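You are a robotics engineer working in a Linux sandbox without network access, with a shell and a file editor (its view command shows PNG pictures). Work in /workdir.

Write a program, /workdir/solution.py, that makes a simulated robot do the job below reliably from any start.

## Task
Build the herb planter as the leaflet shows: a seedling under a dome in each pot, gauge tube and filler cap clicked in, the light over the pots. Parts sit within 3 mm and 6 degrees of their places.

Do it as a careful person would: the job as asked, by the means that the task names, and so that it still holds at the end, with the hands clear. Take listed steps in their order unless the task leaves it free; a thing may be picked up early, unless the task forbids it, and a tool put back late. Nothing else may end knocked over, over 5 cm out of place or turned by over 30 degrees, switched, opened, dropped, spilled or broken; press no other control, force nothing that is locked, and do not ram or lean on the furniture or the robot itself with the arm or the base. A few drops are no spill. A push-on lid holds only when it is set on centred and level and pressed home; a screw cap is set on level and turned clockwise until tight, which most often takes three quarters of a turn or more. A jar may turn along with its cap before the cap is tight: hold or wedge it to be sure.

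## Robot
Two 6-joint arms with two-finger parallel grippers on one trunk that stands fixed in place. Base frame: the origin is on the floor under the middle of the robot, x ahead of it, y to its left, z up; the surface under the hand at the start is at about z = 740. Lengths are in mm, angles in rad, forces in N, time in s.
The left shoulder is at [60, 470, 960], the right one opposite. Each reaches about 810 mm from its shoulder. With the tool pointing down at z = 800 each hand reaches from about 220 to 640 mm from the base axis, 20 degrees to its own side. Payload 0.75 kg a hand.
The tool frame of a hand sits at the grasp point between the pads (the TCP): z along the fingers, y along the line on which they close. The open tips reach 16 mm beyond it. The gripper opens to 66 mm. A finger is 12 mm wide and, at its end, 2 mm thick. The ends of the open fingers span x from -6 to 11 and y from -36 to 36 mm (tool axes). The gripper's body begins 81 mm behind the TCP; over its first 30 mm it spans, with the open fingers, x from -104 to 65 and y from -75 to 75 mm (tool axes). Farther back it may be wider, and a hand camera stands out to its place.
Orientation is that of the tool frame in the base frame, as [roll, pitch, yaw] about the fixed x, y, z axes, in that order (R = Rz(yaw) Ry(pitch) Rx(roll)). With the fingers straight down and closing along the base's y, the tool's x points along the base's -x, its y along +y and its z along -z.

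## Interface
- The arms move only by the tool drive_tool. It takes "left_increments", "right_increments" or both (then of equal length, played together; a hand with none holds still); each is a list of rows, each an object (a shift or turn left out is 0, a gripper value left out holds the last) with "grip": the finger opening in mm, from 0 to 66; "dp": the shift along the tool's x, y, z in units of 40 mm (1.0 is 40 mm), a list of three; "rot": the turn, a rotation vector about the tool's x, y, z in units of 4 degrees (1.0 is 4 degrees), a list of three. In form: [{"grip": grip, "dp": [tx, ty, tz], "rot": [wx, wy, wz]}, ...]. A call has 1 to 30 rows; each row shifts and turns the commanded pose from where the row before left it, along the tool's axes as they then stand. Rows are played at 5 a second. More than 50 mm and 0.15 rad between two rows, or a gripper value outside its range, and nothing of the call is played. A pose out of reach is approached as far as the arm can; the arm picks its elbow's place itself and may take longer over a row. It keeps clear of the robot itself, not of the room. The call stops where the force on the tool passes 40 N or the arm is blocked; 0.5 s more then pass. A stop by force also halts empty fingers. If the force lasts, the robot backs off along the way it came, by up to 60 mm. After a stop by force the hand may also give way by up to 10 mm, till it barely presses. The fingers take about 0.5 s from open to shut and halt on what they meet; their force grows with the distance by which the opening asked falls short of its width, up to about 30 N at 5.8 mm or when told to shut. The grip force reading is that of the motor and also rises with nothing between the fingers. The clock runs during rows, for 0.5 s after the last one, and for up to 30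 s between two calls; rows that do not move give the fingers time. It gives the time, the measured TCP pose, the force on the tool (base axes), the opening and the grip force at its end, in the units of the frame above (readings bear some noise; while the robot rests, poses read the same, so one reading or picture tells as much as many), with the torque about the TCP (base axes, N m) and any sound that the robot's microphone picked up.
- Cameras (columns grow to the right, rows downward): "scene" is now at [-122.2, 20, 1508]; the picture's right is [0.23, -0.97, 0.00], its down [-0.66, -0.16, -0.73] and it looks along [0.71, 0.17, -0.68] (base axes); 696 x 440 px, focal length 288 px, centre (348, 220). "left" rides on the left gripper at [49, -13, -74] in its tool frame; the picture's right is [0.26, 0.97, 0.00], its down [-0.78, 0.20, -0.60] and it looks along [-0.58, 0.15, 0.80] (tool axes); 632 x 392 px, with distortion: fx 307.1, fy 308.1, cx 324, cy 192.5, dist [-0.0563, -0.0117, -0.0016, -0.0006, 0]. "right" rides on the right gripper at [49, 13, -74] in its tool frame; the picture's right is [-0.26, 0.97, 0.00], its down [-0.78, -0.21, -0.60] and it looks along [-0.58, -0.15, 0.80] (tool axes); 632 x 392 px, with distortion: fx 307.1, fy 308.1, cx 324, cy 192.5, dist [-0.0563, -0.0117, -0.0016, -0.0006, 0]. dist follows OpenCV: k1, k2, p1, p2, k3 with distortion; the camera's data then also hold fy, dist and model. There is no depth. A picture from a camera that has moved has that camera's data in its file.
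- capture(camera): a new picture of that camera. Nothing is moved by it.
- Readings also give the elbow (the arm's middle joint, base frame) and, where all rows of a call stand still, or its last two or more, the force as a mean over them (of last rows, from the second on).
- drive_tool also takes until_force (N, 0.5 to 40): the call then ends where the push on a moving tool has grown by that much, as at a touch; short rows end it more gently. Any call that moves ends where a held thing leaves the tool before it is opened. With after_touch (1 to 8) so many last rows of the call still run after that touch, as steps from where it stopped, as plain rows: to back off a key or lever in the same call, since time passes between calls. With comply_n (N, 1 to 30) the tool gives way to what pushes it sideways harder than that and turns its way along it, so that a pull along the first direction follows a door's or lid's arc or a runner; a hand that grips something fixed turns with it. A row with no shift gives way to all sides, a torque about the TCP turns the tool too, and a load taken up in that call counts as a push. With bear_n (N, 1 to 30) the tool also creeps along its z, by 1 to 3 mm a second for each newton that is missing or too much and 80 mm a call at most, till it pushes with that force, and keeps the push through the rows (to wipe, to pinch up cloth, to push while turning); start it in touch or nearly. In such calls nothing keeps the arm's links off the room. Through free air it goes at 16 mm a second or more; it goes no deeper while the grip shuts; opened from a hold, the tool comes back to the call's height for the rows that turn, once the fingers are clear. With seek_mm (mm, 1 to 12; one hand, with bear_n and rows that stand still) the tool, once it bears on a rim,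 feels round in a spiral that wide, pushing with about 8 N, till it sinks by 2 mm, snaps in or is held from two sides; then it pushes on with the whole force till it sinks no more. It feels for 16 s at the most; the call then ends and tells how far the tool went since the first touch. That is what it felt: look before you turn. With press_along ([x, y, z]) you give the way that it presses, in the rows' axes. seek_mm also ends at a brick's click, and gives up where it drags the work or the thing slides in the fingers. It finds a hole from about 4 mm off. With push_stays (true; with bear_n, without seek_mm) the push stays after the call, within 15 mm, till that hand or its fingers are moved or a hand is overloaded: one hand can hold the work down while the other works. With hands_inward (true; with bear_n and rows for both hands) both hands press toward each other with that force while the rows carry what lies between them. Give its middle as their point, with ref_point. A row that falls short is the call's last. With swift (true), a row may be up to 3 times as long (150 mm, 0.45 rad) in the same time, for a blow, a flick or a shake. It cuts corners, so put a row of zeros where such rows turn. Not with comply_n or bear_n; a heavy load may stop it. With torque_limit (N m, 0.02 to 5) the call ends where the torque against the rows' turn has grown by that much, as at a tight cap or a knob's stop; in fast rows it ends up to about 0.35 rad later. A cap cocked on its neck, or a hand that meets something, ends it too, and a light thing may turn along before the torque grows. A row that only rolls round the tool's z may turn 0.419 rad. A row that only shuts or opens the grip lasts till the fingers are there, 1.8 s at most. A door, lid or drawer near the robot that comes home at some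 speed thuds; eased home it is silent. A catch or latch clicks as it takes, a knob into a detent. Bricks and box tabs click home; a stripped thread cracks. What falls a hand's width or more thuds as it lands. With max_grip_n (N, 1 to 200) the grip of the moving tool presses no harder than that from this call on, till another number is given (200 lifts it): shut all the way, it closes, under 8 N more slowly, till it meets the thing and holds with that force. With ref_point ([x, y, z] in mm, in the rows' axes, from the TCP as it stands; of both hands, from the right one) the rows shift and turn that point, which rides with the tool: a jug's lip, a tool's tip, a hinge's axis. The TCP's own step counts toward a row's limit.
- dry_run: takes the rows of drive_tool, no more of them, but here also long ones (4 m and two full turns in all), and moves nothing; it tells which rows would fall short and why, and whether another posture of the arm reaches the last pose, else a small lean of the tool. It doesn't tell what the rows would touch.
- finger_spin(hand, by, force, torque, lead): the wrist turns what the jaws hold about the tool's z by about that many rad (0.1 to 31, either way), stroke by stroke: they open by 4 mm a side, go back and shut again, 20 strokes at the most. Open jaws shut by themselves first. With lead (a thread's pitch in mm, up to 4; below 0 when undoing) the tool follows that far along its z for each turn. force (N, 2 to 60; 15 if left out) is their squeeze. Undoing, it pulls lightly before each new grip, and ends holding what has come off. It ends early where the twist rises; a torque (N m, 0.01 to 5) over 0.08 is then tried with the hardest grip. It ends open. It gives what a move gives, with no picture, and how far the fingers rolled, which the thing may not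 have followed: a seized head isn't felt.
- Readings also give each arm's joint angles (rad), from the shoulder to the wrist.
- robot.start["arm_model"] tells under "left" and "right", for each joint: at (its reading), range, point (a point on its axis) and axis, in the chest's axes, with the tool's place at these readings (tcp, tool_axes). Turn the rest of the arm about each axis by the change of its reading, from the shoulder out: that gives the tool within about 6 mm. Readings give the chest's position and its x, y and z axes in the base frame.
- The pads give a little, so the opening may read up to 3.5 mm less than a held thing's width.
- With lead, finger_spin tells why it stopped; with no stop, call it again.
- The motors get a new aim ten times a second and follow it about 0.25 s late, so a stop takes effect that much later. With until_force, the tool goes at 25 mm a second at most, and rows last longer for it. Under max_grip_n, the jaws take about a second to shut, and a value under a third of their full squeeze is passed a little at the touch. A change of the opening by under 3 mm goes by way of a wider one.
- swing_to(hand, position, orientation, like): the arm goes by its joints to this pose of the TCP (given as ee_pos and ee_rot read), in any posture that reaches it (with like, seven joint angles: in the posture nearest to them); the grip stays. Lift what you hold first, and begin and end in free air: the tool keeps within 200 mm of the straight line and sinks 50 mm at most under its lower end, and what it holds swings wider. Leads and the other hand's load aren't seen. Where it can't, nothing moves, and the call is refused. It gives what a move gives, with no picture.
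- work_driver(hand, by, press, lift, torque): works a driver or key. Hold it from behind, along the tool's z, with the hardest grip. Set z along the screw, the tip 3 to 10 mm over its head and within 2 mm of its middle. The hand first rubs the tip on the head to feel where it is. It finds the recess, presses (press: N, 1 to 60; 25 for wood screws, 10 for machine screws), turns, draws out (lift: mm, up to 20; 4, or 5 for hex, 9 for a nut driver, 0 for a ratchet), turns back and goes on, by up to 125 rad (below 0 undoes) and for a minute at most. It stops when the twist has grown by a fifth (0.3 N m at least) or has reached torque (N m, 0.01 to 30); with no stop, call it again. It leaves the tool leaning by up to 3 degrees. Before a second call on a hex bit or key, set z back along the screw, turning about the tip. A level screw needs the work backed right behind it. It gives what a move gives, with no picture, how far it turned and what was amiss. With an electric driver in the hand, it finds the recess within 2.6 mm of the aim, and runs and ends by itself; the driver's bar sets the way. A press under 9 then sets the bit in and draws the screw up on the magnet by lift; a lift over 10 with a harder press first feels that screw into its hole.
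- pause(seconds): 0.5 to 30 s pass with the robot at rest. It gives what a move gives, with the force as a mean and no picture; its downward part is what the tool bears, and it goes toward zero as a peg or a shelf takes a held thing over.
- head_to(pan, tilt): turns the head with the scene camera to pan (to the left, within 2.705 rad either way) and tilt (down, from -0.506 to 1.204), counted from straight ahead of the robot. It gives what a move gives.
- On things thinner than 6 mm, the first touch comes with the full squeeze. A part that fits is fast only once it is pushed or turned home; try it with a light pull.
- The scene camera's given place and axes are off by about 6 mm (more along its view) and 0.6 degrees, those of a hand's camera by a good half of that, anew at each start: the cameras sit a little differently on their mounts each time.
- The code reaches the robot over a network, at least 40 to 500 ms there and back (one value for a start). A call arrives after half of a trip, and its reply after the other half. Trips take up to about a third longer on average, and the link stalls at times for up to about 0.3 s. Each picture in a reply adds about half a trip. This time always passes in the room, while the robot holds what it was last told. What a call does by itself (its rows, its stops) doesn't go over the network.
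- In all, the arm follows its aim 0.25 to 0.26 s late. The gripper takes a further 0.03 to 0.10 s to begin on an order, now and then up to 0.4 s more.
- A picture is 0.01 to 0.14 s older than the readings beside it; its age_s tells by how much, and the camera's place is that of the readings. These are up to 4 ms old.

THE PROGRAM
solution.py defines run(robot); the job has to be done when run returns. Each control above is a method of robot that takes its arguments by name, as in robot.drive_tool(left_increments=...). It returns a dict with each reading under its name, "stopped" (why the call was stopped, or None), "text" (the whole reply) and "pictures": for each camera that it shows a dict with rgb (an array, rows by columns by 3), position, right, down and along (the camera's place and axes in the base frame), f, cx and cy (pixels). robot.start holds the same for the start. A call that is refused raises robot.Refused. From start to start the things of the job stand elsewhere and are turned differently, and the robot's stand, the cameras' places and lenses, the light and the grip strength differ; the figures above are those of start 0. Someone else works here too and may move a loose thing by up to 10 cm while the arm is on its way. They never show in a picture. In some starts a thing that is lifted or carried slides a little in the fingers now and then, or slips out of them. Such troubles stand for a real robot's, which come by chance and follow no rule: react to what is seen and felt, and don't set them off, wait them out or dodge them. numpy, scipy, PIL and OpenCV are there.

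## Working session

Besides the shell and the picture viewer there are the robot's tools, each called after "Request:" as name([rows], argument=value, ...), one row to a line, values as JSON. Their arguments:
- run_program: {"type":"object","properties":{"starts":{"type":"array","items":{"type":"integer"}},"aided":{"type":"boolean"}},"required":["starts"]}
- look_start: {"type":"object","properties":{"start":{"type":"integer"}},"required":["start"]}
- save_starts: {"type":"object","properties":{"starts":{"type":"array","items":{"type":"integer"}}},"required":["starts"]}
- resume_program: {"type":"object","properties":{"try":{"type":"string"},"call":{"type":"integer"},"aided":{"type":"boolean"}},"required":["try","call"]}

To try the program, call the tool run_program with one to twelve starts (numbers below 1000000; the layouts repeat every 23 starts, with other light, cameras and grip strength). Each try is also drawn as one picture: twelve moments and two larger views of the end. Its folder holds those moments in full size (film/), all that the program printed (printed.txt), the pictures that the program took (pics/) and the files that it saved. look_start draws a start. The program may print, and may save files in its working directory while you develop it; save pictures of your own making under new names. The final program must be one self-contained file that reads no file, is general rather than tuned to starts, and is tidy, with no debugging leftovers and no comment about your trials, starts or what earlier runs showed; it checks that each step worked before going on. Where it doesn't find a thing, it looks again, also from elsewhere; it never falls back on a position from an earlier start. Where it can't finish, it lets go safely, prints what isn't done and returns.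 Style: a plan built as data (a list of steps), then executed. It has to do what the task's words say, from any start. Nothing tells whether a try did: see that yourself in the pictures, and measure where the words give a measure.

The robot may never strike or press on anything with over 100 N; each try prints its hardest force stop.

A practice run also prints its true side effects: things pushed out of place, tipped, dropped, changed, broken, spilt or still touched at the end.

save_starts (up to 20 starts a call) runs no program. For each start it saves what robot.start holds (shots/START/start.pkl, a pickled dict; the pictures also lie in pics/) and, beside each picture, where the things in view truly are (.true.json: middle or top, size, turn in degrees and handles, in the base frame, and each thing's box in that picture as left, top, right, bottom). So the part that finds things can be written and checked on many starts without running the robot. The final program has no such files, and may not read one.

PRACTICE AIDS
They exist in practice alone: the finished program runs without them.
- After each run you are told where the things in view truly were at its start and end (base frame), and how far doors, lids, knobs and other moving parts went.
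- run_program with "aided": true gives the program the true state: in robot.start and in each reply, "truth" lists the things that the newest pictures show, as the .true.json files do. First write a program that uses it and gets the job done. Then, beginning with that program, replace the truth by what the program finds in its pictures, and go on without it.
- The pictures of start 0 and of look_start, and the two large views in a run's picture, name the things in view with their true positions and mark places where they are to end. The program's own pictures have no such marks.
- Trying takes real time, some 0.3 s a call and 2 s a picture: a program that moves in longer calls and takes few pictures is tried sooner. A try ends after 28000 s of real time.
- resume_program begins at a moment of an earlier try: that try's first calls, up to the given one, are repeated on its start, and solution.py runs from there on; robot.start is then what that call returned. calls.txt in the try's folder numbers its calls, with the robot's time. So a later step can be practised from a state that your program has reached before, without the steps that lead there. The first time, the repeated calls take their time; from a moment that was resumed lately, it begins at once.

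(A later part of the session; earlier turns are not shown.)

View /tmp/a.png

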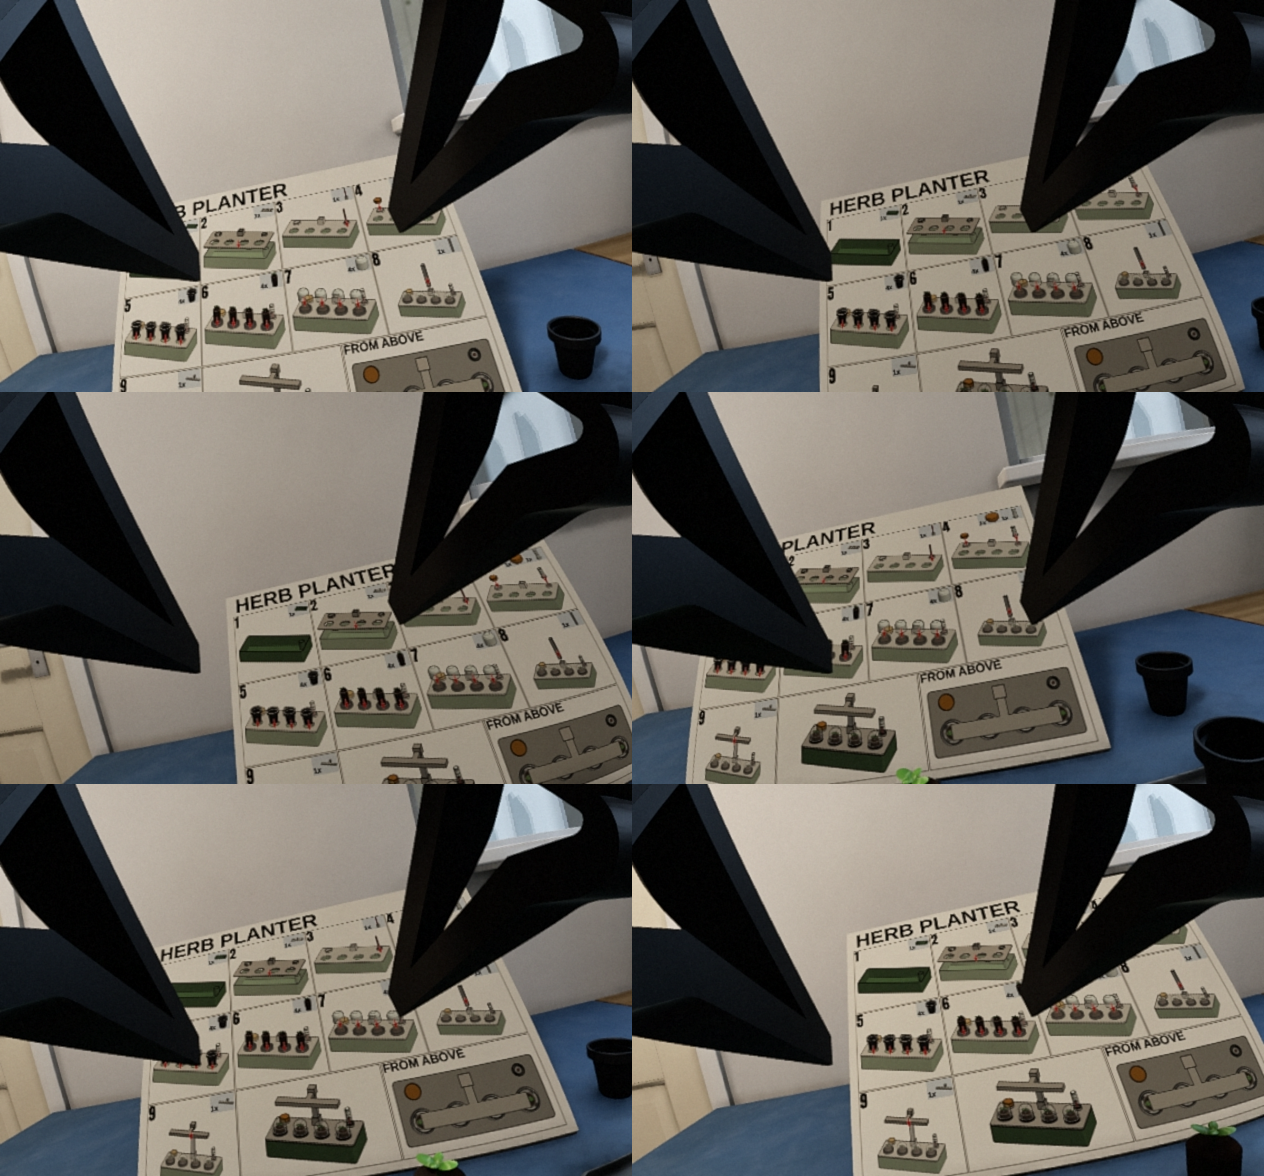

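View /workdir/runs/005_start0/film.png

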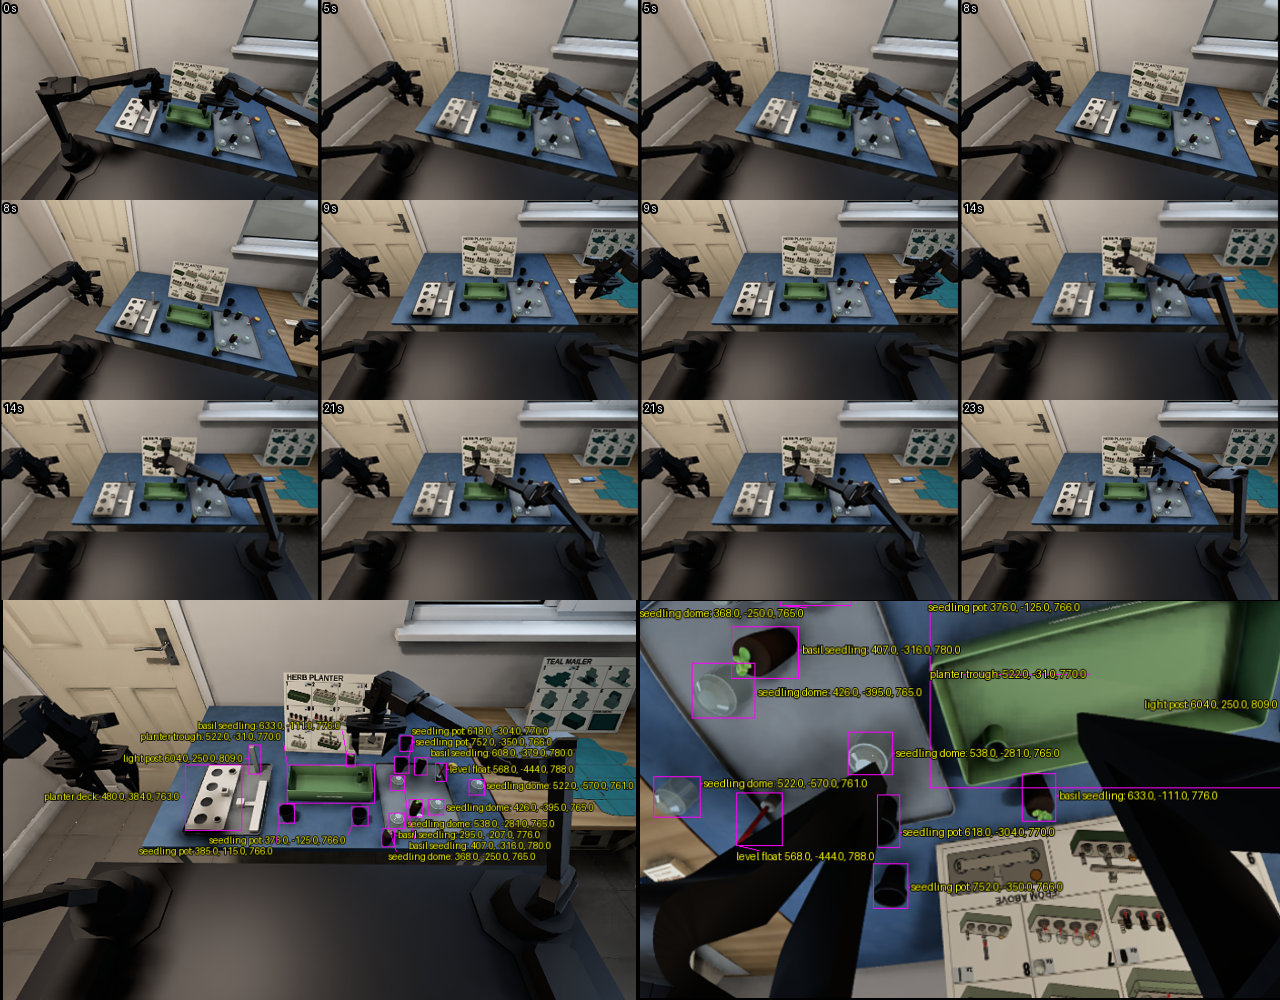

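```bash
cd /workdir; cat > dev/xlib.py <<'E'
import numpy as np, pickle, os, sys, time
from scipy.spatial.transform import Rotation as Rot
def Rz(a): return Rot.from_euler('z',a,degrees=True).as_matrix()
def Ry(a): return Rot.from_euler('y',a,degrees=True).as_matrix()
def Rx(a): return Rot.from_euler('x',a,degrees=True).as_matrix()
DOWN=np.diag([-1.,1,-1])
SH={'left':np.array([60,470,960.]),'right':np.array([60,-470,960.])}
CAMP={'left':np.array([49,-13,-74.]),'right':np.array([49,13,-74.])}
CAMR={'left':np.array([[0.26,0.97,0],[-.78,.2,-.6],[-.58,.15,.8]]).T,'right':np.array([[-0.26,0.97,0],[-.78,-.21,-.6],[-.58,-.15,.8]]).T}
def tool(head,tilt): return Rz(head)@Ry(-tilt)@DOWN
def wristdist(side,p,R): return np.linalg.norm(p-199.7*R[:,2]-SH[side])
def view(side,target,R,dist,px=(324,85)):
    d=CAMR[side]@np.array([(px[0]-324)/307,(px[1]-192)/308,1.]); d/=np.linalg.norm(d)
    return np.array(target,float)-R@(CAMP[side]+dist*d)
def lowest(p,R):
    pts=np.array([[x,y,-81] for x in(-104,65) for y in(-75,75)]+[[0,36,16],[0,-36,16]])
    return (pts@R.T+p)[:,2].min()
LOG=[]
class Arm:
    def __init__(s,robot,side):
        s.r=robot; s.side=side; s.read(robot.start); s.cp=s.p.copy(); s.cR=s.R.copy()
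    def read(s,d):
        s.p=np.array(d[s.side+'_ee_pos']); s.R=Rot.from_euler('xyz',d[s.side+'_ee_rot']).as_matrix(); s.d=d
    def rows(s,p,R,step=35,rstep=0.13):
        dp=p-s.cp; rv=Rot.from_matrix(s.cR.T@R).as_rotvec()
        n=max(1,int(np.ceil(max(np.linalg.norm(dp)/step,np.linalg.norm(rv)/rstep))))
        rows=[]; Rc=s.cR.copy()
        for i in range(n):
            rows.append({'dp':list(map(float,Rc.T@dp/n/40)),'rot':list(map(float,np.degrees(rv/n)/4))})
            Rc=Rc@Rot.from_rotvec(rv/n).as_matrix()
        return rows
    def go(s,p,R,grip=None,step=35,hold=2,verbose=True,**kw):
        p=np.array(p,float)
        if wristdist(s.side,p,R)>598: print('UNREACH',s.side,p,wristdist(s.side,p,R)); return None
        rows=s.rows(p,R,step)+[{} for _ in range(hold)]
        if grip is not None: rows[0]['grip']=grip
        for i in range(0,len(rows),30):
            d=s.r.drive_tool(**{s.side+'_increments':rows[i:i+30]},**kw)
        s.cp=p; s.cR=R; s.read(d)
        if verbose: print(s.side,'cmd',p.round(),'err',np.round(s.p-p,1),np.round(np.degrees(Rot.from_matrix(s.R@R.T).as_rotvec()),2),d['stopped'],d['clock'], d[s.side+'_contact_force'])
        return d
    def cap(s,tag,cam=None):
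        cam=cam or s.side
        d=s.r.capture(camera=cam); LOG.append(dict(tag=tag,cam=cam,pic=d['pictures'][cam],truth=d.get('truth'),read={k:v for k,v in s.d.items() if k not in('pictures','truth')})); return d
def save(): pickle.dump(LOG,open('log.pkl','wb'))
E
cat > solution.py <<'E'
import sys; sys.path.insert(0,'/workdir/dev')
from xlib import *
def run(robot):
    L=Arm(robot,'left'); R=Arm(robot,'right')
    L.go([300,400,1000],DOWN); R.go([300,-400,1000],DOWN)
    def look(A,tag,t,head,tilt,dist,zmin,px=(324,85),up=None):
        Rm=tool(head,tilt); p=view(A.side,t,Rm,dist,px)
        if lowest(p,Rm)<zmin: print('LOW',tag,head,tilt,dist,lowest(p,Rm)); return
        if A.go(p,Rm,verbose=False) is not None: A.cap(tag)
    # deck and lamp
    for head in (-90,-45,0,45,90):
        look(L,'deck',[470,360,760],head,0,260,885,(324,100))
    look(L,'deck',[470,360,760],0,-20,260,885,(324,100))
    L.go([400,400,950],DOWN)
    for t,tag in (([480,345,770],'sock'),([365,345,760],'gauge'),([595,345,760],'fill'),([420,270,760],'lamp')):
        for head,tilt in ((0,-15),(0,25),(70,15)):
            if tag=='fill' and head==0: head=-60
            look(L,tag,t,head,tilt,135,790 if tag!='fill' else 790)
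        L.go(L.cp+[0,0,70],L.cR)
    L.go([450,380,950],DOWN)
    for h in (-60,-20): look(L,'post',[604,250,830],h,35,190,800,(324,100))
    L.go([350,400,1000],DOWN)
    save()
E
```

```text
(no output)
```

Request:
run_program(starts=[0], aided=true)

```text
start 0: the program ran to its end; ended at 78 s after 47 calls; force stops 0; side effects: none; picture: runs/006_start0/film.png
truly, at the start (base frame, mm): planter trough middle [522.0, -31.0, 770.0], turned -91.0 degrees; planter deck middle [480.0, 384.0, 763.0], turned 180.0 degrees; seedling pot middle [376.0, -125.0, 766.0], turned -120.0 degrees; basil seedling middle [608.0, -379.0, 780.0], turned -98.0 degrees; seedling dome middle [538.0, -281.0, 765.0], turned -110.0 degrees; seedling pot middle [752.0, -350.0, 766.0], turned -96.0 degrees; basil seedling middle [295.0, -207.0, 776.0], turned -163.0 degrees; seedling dome middle [522.0, -570.0, 761.0], turned 11.0 degrees; seedling pot middle [385.0, 115.0, 766.0], turned 65.0 degrees; basil seedling middle [407.0, -316.0, 780.0], turned 133.0 degrees; seedling dome middle [368.0, -250.0, 765.0], turned -9.0 degrees; seedling pot middle [618.0, -304.0, 770.0], turned 21.0 degrees; basil seedling middle [633.0, -111.0, 776.0], turned -130.0 degrees; seedling dome middle [426.0, -395.0, 765.0], turned -2.0 degrees; level float middle [568.0, -444.0, 788.0], turned -91.0 degrees; light post middle [604.0, 250.0, 809.0], turned -90.0 degrees
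truly, at the end (base frame, mm): planter trough middle [522.0, -31.0, 770.0], turned -91.0 degrees; planter deck middle [480.0, 384.0, 763.0], turned 180.0 degrees; seedling pot middle [376.0, -125.0, 766.0], turned -120.0 degrees; basil seedling middle [608.0, -379.0, 780.0], turned -98.0 degrees; seedling dome middle [538.0, -281.0, 765.0], turned -110.0 degrees; seedling pot middle [752.0, -350.0, 766.0], turned -96.0 degrees; basil seedling middle [295.0, -207.0, 776.0], turned -163.0 degrees; seedling dome middle [522.0, -570.0, 761.0], turned 11.0 degrees; seedling pot middle [385.0, 115.0, 766.0], turned 65.0 degrees; basil seedling middle [407.0, -316.0, 780.0], turned 133.0 degrees; seedling dome middle [368.0, -250.0, 765.0], turned -9.0 degrees; seedling pot middle [618.0, -304.0, 770.0], turned 21.0 degrees; basil seedling middle [633.0, -111.0, 776.0], turned -130.0 degrees; seedling dome middle [426.0, -395.0, 765.0], turned -2.0 degrees; level float middle [568.0, -444.0, 788.0], turned -91.0 degrees; light post middle [604.0, 250.0, 809.0], turned -90.0 degrees
left cmd [ 300.  400. 1000.] err [ 3.4 -2.1  0.6] [-0.38  0.29 -0.03] None 2.6 [5.8, -1.3, 2.0]
right cmd [ 300. -400. 1000.] err [ 0.6  1.1 -3.6] [0.32 0.63 0.03] None 5.2 [4.0, 1.8, 2.7]
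left cmd [400. 400. 950.] err [-0.8 -2.  -4.3] [-0.61  0.8   0.21] None 25.1 [6.2, -1.1, 0.3]
left cmd [476. 341. 895.] err [-2.8 -2.2 -9. ] [0.21 1.37 0.07] None 34.3 [-0.1, -0.6, -3.4]
left cmd [361. 341. 885.] err [-2.5 -2.2 -6.3] [0.16 0.74 0.19] None 44.8 [-0.6, -0.8, -3.8]
UNREACH left [609.05530985 326.10309912 810.36260456] 606.606477166624
left cmd [591. 341. 885.] err [ -3.5  -0.7 -16.4] [-0.17  1.81 -0.04] None 55.9 [-0.2, 0.6, -3.0]
left cmd [416. 266. 885.] err [-3.8  0.2 -9. ] [ 0.5   1.15 -0.07] None 66.3 [0.0, 0.0, -4.3]
left cmd [450. 380. 950.] err [-2.4 -1.2 -7.5] [-0.21  1.03  0.09] None 69.4 [-1.3, 0.3, -2.9]
left cmd [ 350.  400. 1000.] err [ 2.5 -1.1 -1.3] [-0.49  0.17 -0.09] None 77.4 [5.3, -1.8, 0.3]
```

```bash
cd /workdir; cat > dev/show.py <<'E'
import pickle,cv2,numpy as np,sys
def sheet(ims,cols,out):
    h=max(i.shape[0] for i in ims); w=max(i.shape[1] for i in ims)
    ims=[np.pad(i,((0,h-i.shape[0]),(0,w-i.shape[1]),(0,0))) for i in ims]
    while len(ims)%cols: ims.append(ims[0]*0)
    cv2.imwrite(out,np.vstack([np.hstack(ims[i:i+cols]) for i in range(0,len(ims),cols)]))
if __name__=='__main__':
    L=pickle.load(open(sys.argv[1]+'/log.pkl','rb'))
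    idx=eval(sys.argv[2]); g=float(sys.argv[4]) if len(sys.argv)>4 else 1
    ims=[]
    for i in idx:
        if i>=len(L): continue
        im=(255*(L[i]['pic']['rgb'][...,::-1]/255.)**g).astype('u1').copy()
        cv2.putText(im,f"{i} {L[i]['tag']}",(5,385),0,0.6,(0,255,255),2); ims.append(im)
    sheet(ims,3 if len(ims)>4 else 2,sys.argv[3])
E
python3 dev/show.py runs/006_start0 "range(0,9)" /tmp/a.png; python3 dev/show.py runs/006_start0 "range(9,19)" /tmp/b.png
```

```text
(no output)
```

View /tmp/a.png

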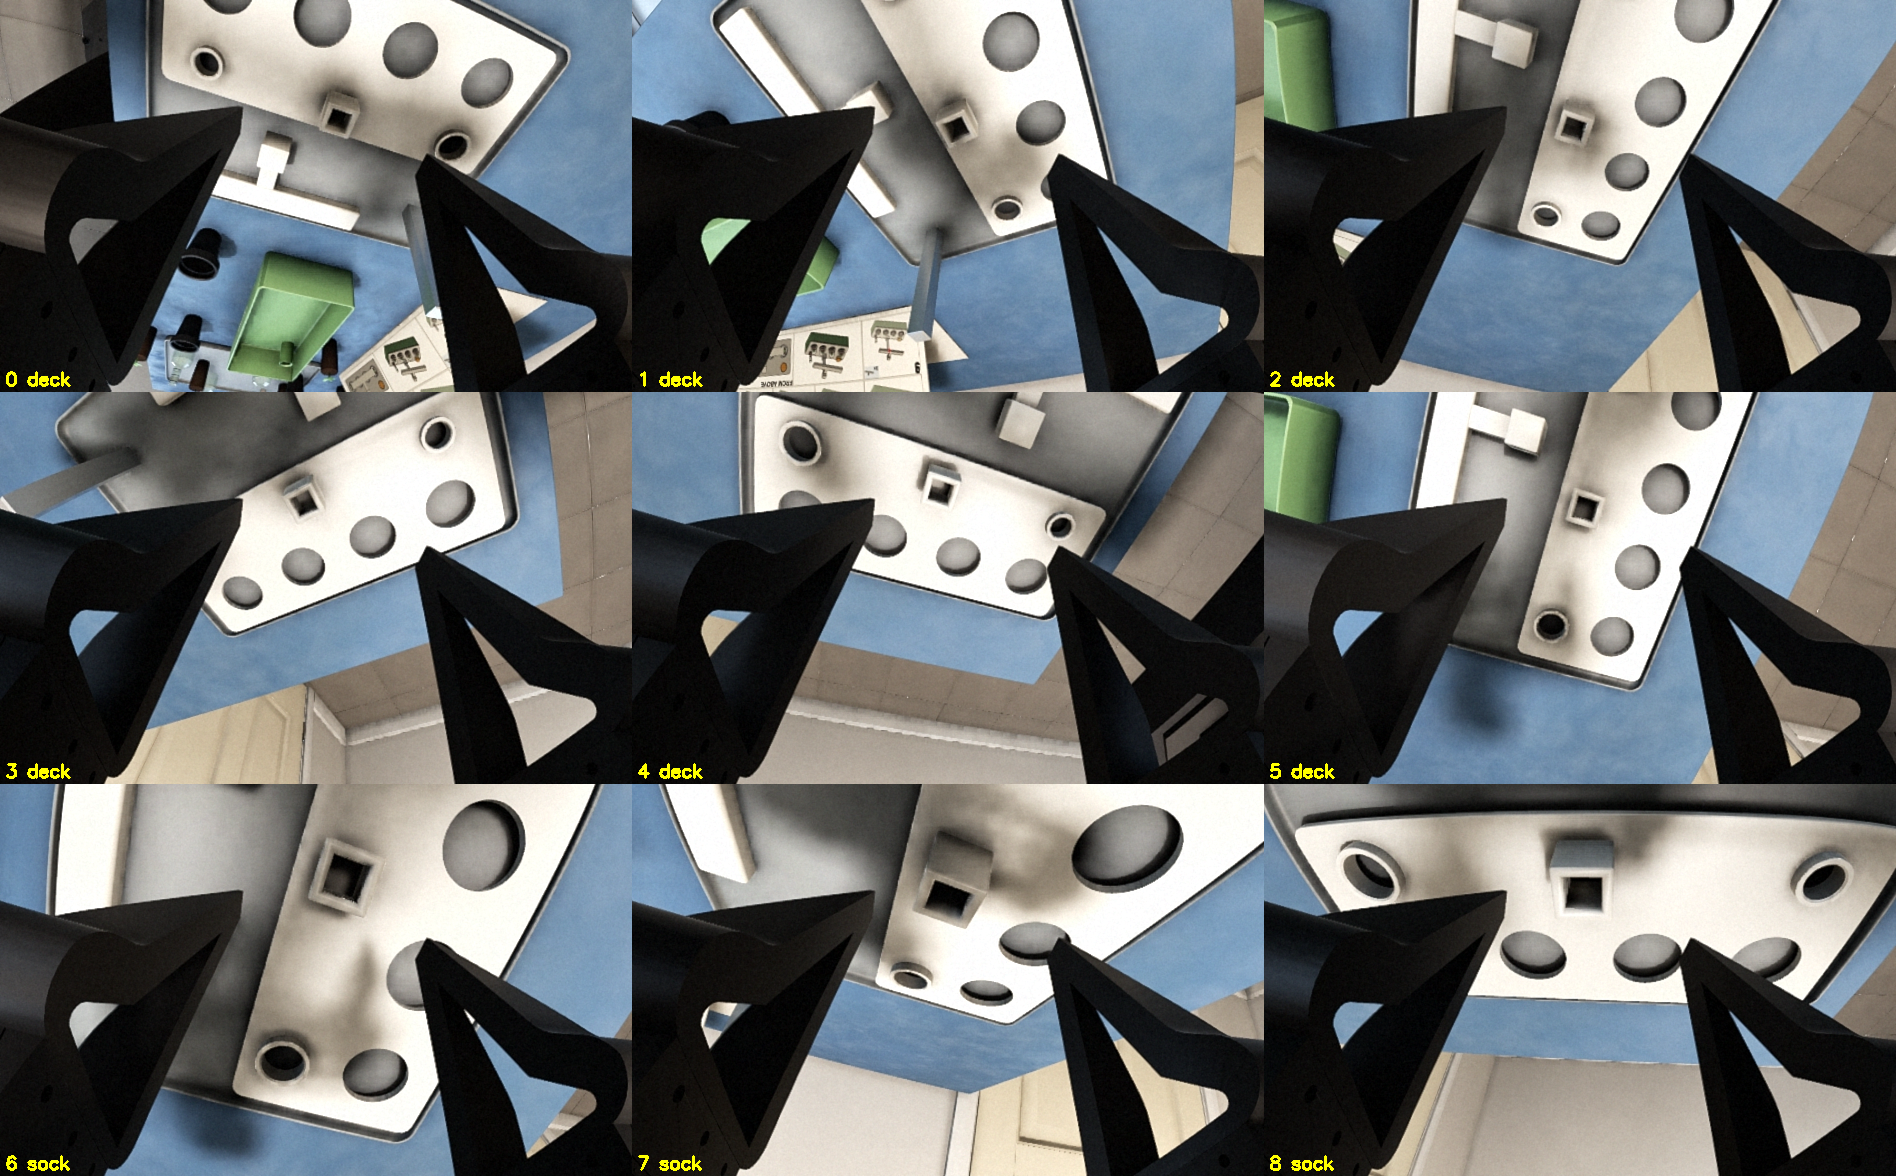

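View /tmp/b.png

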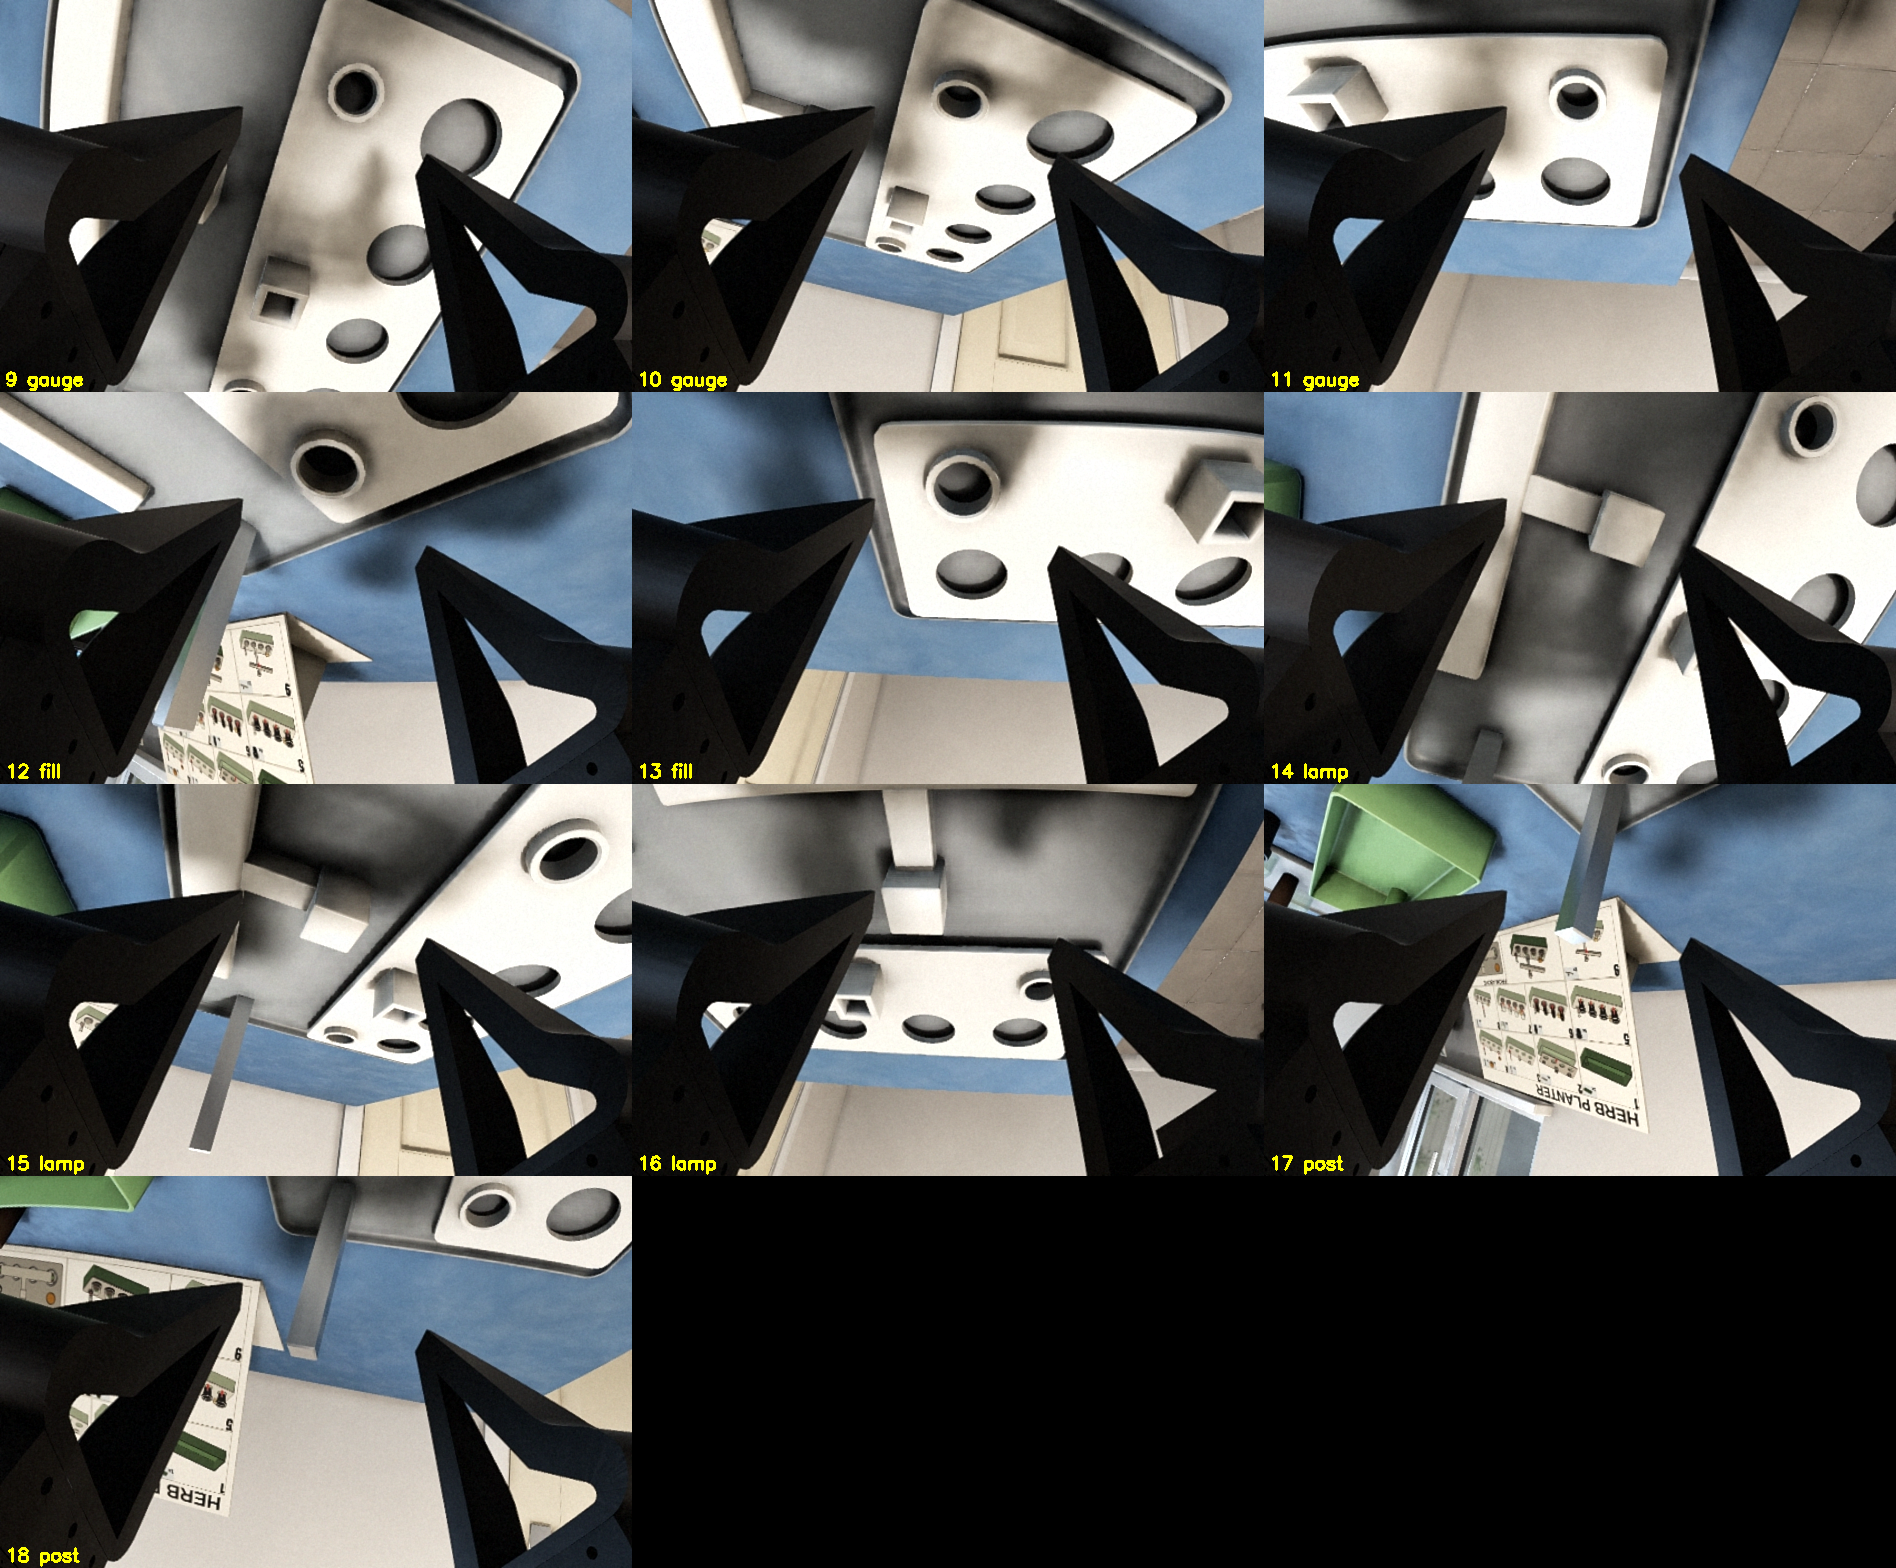

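```bash
cd /workdir; cat > solution.py <<'E'
import sys; sys.path.insert(0,'/workdir/dev')
from xlib import *
def run(robot):
    L=Arm(robot,'left'); R=Arm(robot,'right')
    L.go([300,400,1000],DOWN); R.go([300,-400,1000],DOWN)
    def look(A,tag,t,head,tilt,dist,zmin,px=(324,95),up=None):
        Rm=tool(head,tilt); p=view(A.side,t,Rm,dist,px)
        if lowest(p,Rm)<zmin: print('LOW',tag,head,tilt,dist,lowest(p,Rm)); return
        if wristdist(A.side,p,Rm)>598: print('FAR',tag,head,tilt); return
        A.go([p[0],p[1],max(p[2]+60,900)],Rm,verbose=False)
        if A.go(p,Rm,verbose=False) is not None: A.cap(tag)
        A.go([p[0],p[1],max(p[2]+60,900)],Rm,verbose=False)
    for tag,t,hs in (('pot',[376,-125,766],(45,90)),('dome',[368,-250,765],(45,20)),('tube',[350,-305,770],(30,20)),('seed',[295,-207,776],(45,45)),('float',[568,-444,788],(0,0)),('cap',[620,-515,748],(0,0)),('dome',[522,-570,761],(0,-30))):
        look(R,tag,t,hs[0],10,150,790)
        look(R,tag,t,hs[1],50,130,790)
    look(R,'well',[550,-150,780],40,10,150,815)
    look(R,'well',[550,-150,780],40,30,130,815)
    look(R,'trough',[522,-100,780],50,25,220,815)
    R.go([500,-200,1000],tool(20,50))
    for t in ([790,-130,930],[750,-130,860],[770,-60,900]):
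        look(R,'leaf',t,25,65,170,850)
    R.go([350,-400,1000],DOWN)
    save()
E
```

```text
(no output)
```

Request:
run_program(starts=[0], aided=true)

```text
start 0: the program ran to its end; ended at 105 s after 72 calls; force stops 0; side effects: none; picture: runs/007_start0/film.png
truly, at the start (base frame, mm): planter trough middle [522.0, -31.0, 770.0], turned -91.0 degrees; planter deck middle [480.0, 384.0, 763.0], turned 180.0 degrees; seedling pot middle [376.0, -125.0, 766.0], turned -120.0 degrees; basil seedling middle [608.0, -379.0, 780.0], turned -98.0 degrees; seedling dome middle [538.0, -281.0, 765.0], turned -110.0 degrees; seedling pot middle [752.0, -350.0, 766.0], turned -96.0 degrees; basil seedling middle [295.0, -207.0, 776.0], turned -163.0 degrees; seedling dome middle [522.0, -570.0, 761.0], turned 11.0 degrees; seedling pot middle [385.0, 115.0, 766.0], turned 65.0 degrees; basil seedling middle [407.0, -316.0, 780.0], turned 133.0 degrees; seedling dome middle [368.0, -250.0, 765.0], turned -9.0 degrees; seedling pot middle [618.0, -304.0, 770.0], turned 21.0 degrees; basil seedling middle [633.0, -111.0, 776.0], turned -130.0 degrees; seedling dome middle [426.0, -395.0, 765.0], turned -2.0 degrees; level float middle [568.0, -444.0, 788.0], turned -91.0 degrees; light post middle [604.0, 250.0, 809.0], turned -90.0 degrees
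truly, at the end (base frame, mm): planter trough middle [522.0, -31.0, 770.0], turned -91.0 degrees; planter deck middle [480.0, 384.0, 763.0], turned 180.0 degrees; seedling pot middle [376.0, -125.0, 766.0], turned -120.0 degrees; basil seedling middle [608.0, -379.0, 780.0], turned -98.0 degrees; seedling dome middle [538.0, -281.0, 765.0], turned -110.0 degrees; seedling pot middle [752.0, -350.0, 766.0], turned -96.0 degrees; basil seedling middle [295.0, -207.0, 776.0], turned -163.0 degrees; seedling dome middle [522.0, -570.0, 761.0], turned 11.0 degrees; seedling pot middle [385.0, 115.0, 766.0], turned 65.0 degrees; basil seedling middle [407.0, -316.0, 780.0], turned 133.0 degrees; seedling dome middle [368.0, -250.0, 765.0], turned -9.0 degrees; seedling pot middle [618.0, -304.0, 770.0], turned 21.0 degrees; basil seedling middle [633.0, -111.0, 776.0], turned -130.0 degrees; seedling dome middle [426.0, -395.0, 765.0], turned -2.0 degrees; level float middle [568.0, -444.0, 788.0], turned -91.0 degrees; light post middle [604.0, 250.0, 809.0], turned -90.0 degrees
left cmd [ 300.  400. 1000.] err [ 3.8 -2.6  0.8] [-0.49  0.29 -0.03] None 2.6 [6.0, -1.3, 1.7]
right cmd [ 300. -400. 1000.] err [ 1.   0.9 -3.3] [ 0.38  0.29 -0.02] None 5.2 [5.7, 2.5, 2.1]
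LOW cap 0 50 130 774.7994917940432
LOW dome -30 50 130 787.7994917940432
LOW well 40 30 130 812.117226277534
right cmd [ 500. -200. 1000.] err [13.8  5.8 65.9] [-4.89  5.17 -1.27] None 87.2 [5.8, 3.7, 0.6]
right cmd [ 350. -400. 1000.] err [10.2  3.5 94.1] [-4.04  4.57 -1.25] None 105.0 [5.5, 1.8, 1.8]
```

```bash
cd /workdir; python3 dev/show.py runs/007_start0 "range(0,9)" /tmp/a.png 0.8; python3 dev/show.py runs/007_start0 "range(9,19)" /tmp/b.png 0.8; python3 -c "
import pickle
L=pickle.load(open('runs/007_start0/log.pkl','rb'))
for l in L: print(l['tag'],l['read']['right_ee_pos'],l['read']['right_joint angles'], [x for x in l['read']['text'].split('\n') if ':' not in x or 'short' in x or 'reach' in x])
"
```

```text
pot [370.1, -130.0, 838.9] [0.833, 0.429, 0.0, 1.756, -0.003, 0.775, 0.049] []
pot [377.3, -155.8, 805.7] [0.466, 0.524, 0.0, 2.08, 1.532, 0.761, -2.424] []
dome [364.1, -256.5, 837.4] [0.592, 0.204, 0.0, 2.133, 0.065, 0.623, -0.241] []
dome [339.4, -262.2, 805.7] [0.852, 0.307, 0.0, 2.639, -2.545, 0.707, 3.007] []
tube [342.1, -309.8, 840.8] [0.511, 0.073, 0.0, 2.309, 0.017, 0.574, -0.019] []
tube [321.9, -315.4, 822.9] [0.719, 0.162, 0.0, 2.817, -2.709, 0.731, 3.061] ['right hand out of reach, approached as far as the arm can: row 3 (row 3: joint 6 at its end (1 is at the shoulder); short by 12.0 mm and 0.017 rad)']
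seed [290.2, -211.8, 858.8] [0.85, 0.087, 0.0, 2.206, -0.021, 0.67, 0.084] []
seed [278.8, -226.9, 912.8] [0.885, -0.286, 0.0, 2.63, -1.304, 0.08, 1.379] ["right hand out of reach, approached as far as the arm can: row 1 (row 1: the arm can't take that pose from this posture; short by 25.0 mm and 0.0 rad)"]
float [562.0, -434.5, 947.2] [0.098, 0.469, 0.0, 1.286, -0.073, 1.29, 0.108] []
float [537.6, -442.0, 918.2] [0.11, 0.152, 0.0, 2.11, -1.005, 0.147, 1.03] []
cap [610.2, -508.6, 899.4] [-0.049, 0.702, 0.0, 1.044, -0.058, 1.312, -0.045] []
dome [513.2, -565.7, 931.5] [-0.19, 0.339, 0.0, 1.55, -0.047, 1.141, -0.178] []
well [539.6, -165.6, 899.1] [0.567, 0.834, 0.0, 0.798, -0.003, 1.478, -0.108] []
trough [474.3, -156.2, 961.4] [0.618, 0.379, 0.0, 1.414, 0.093, 1.044, -0.269] []
leaf [732.3, -161.9, 1044.6] [0.44, 0.97, 0.0, 0.354, -0.051, 0.824, 0.016] ['right hand out of reach, approached as far as the arm can: row 1 (row 1: joint 3 at its end (1 is at the shoulder); short by 20.0 mm and 0.0 rad)']
leaf [679.0, -171.3, 952.2] [0.468, 0.675, 0.0, 1.246, -0.33, 0.195, 0.321] []
leaf [701.8, -102.2, 955.5] [0.559, 0.922, 0.0, 0.75, -0.295, 0.496, 0.305] []
```

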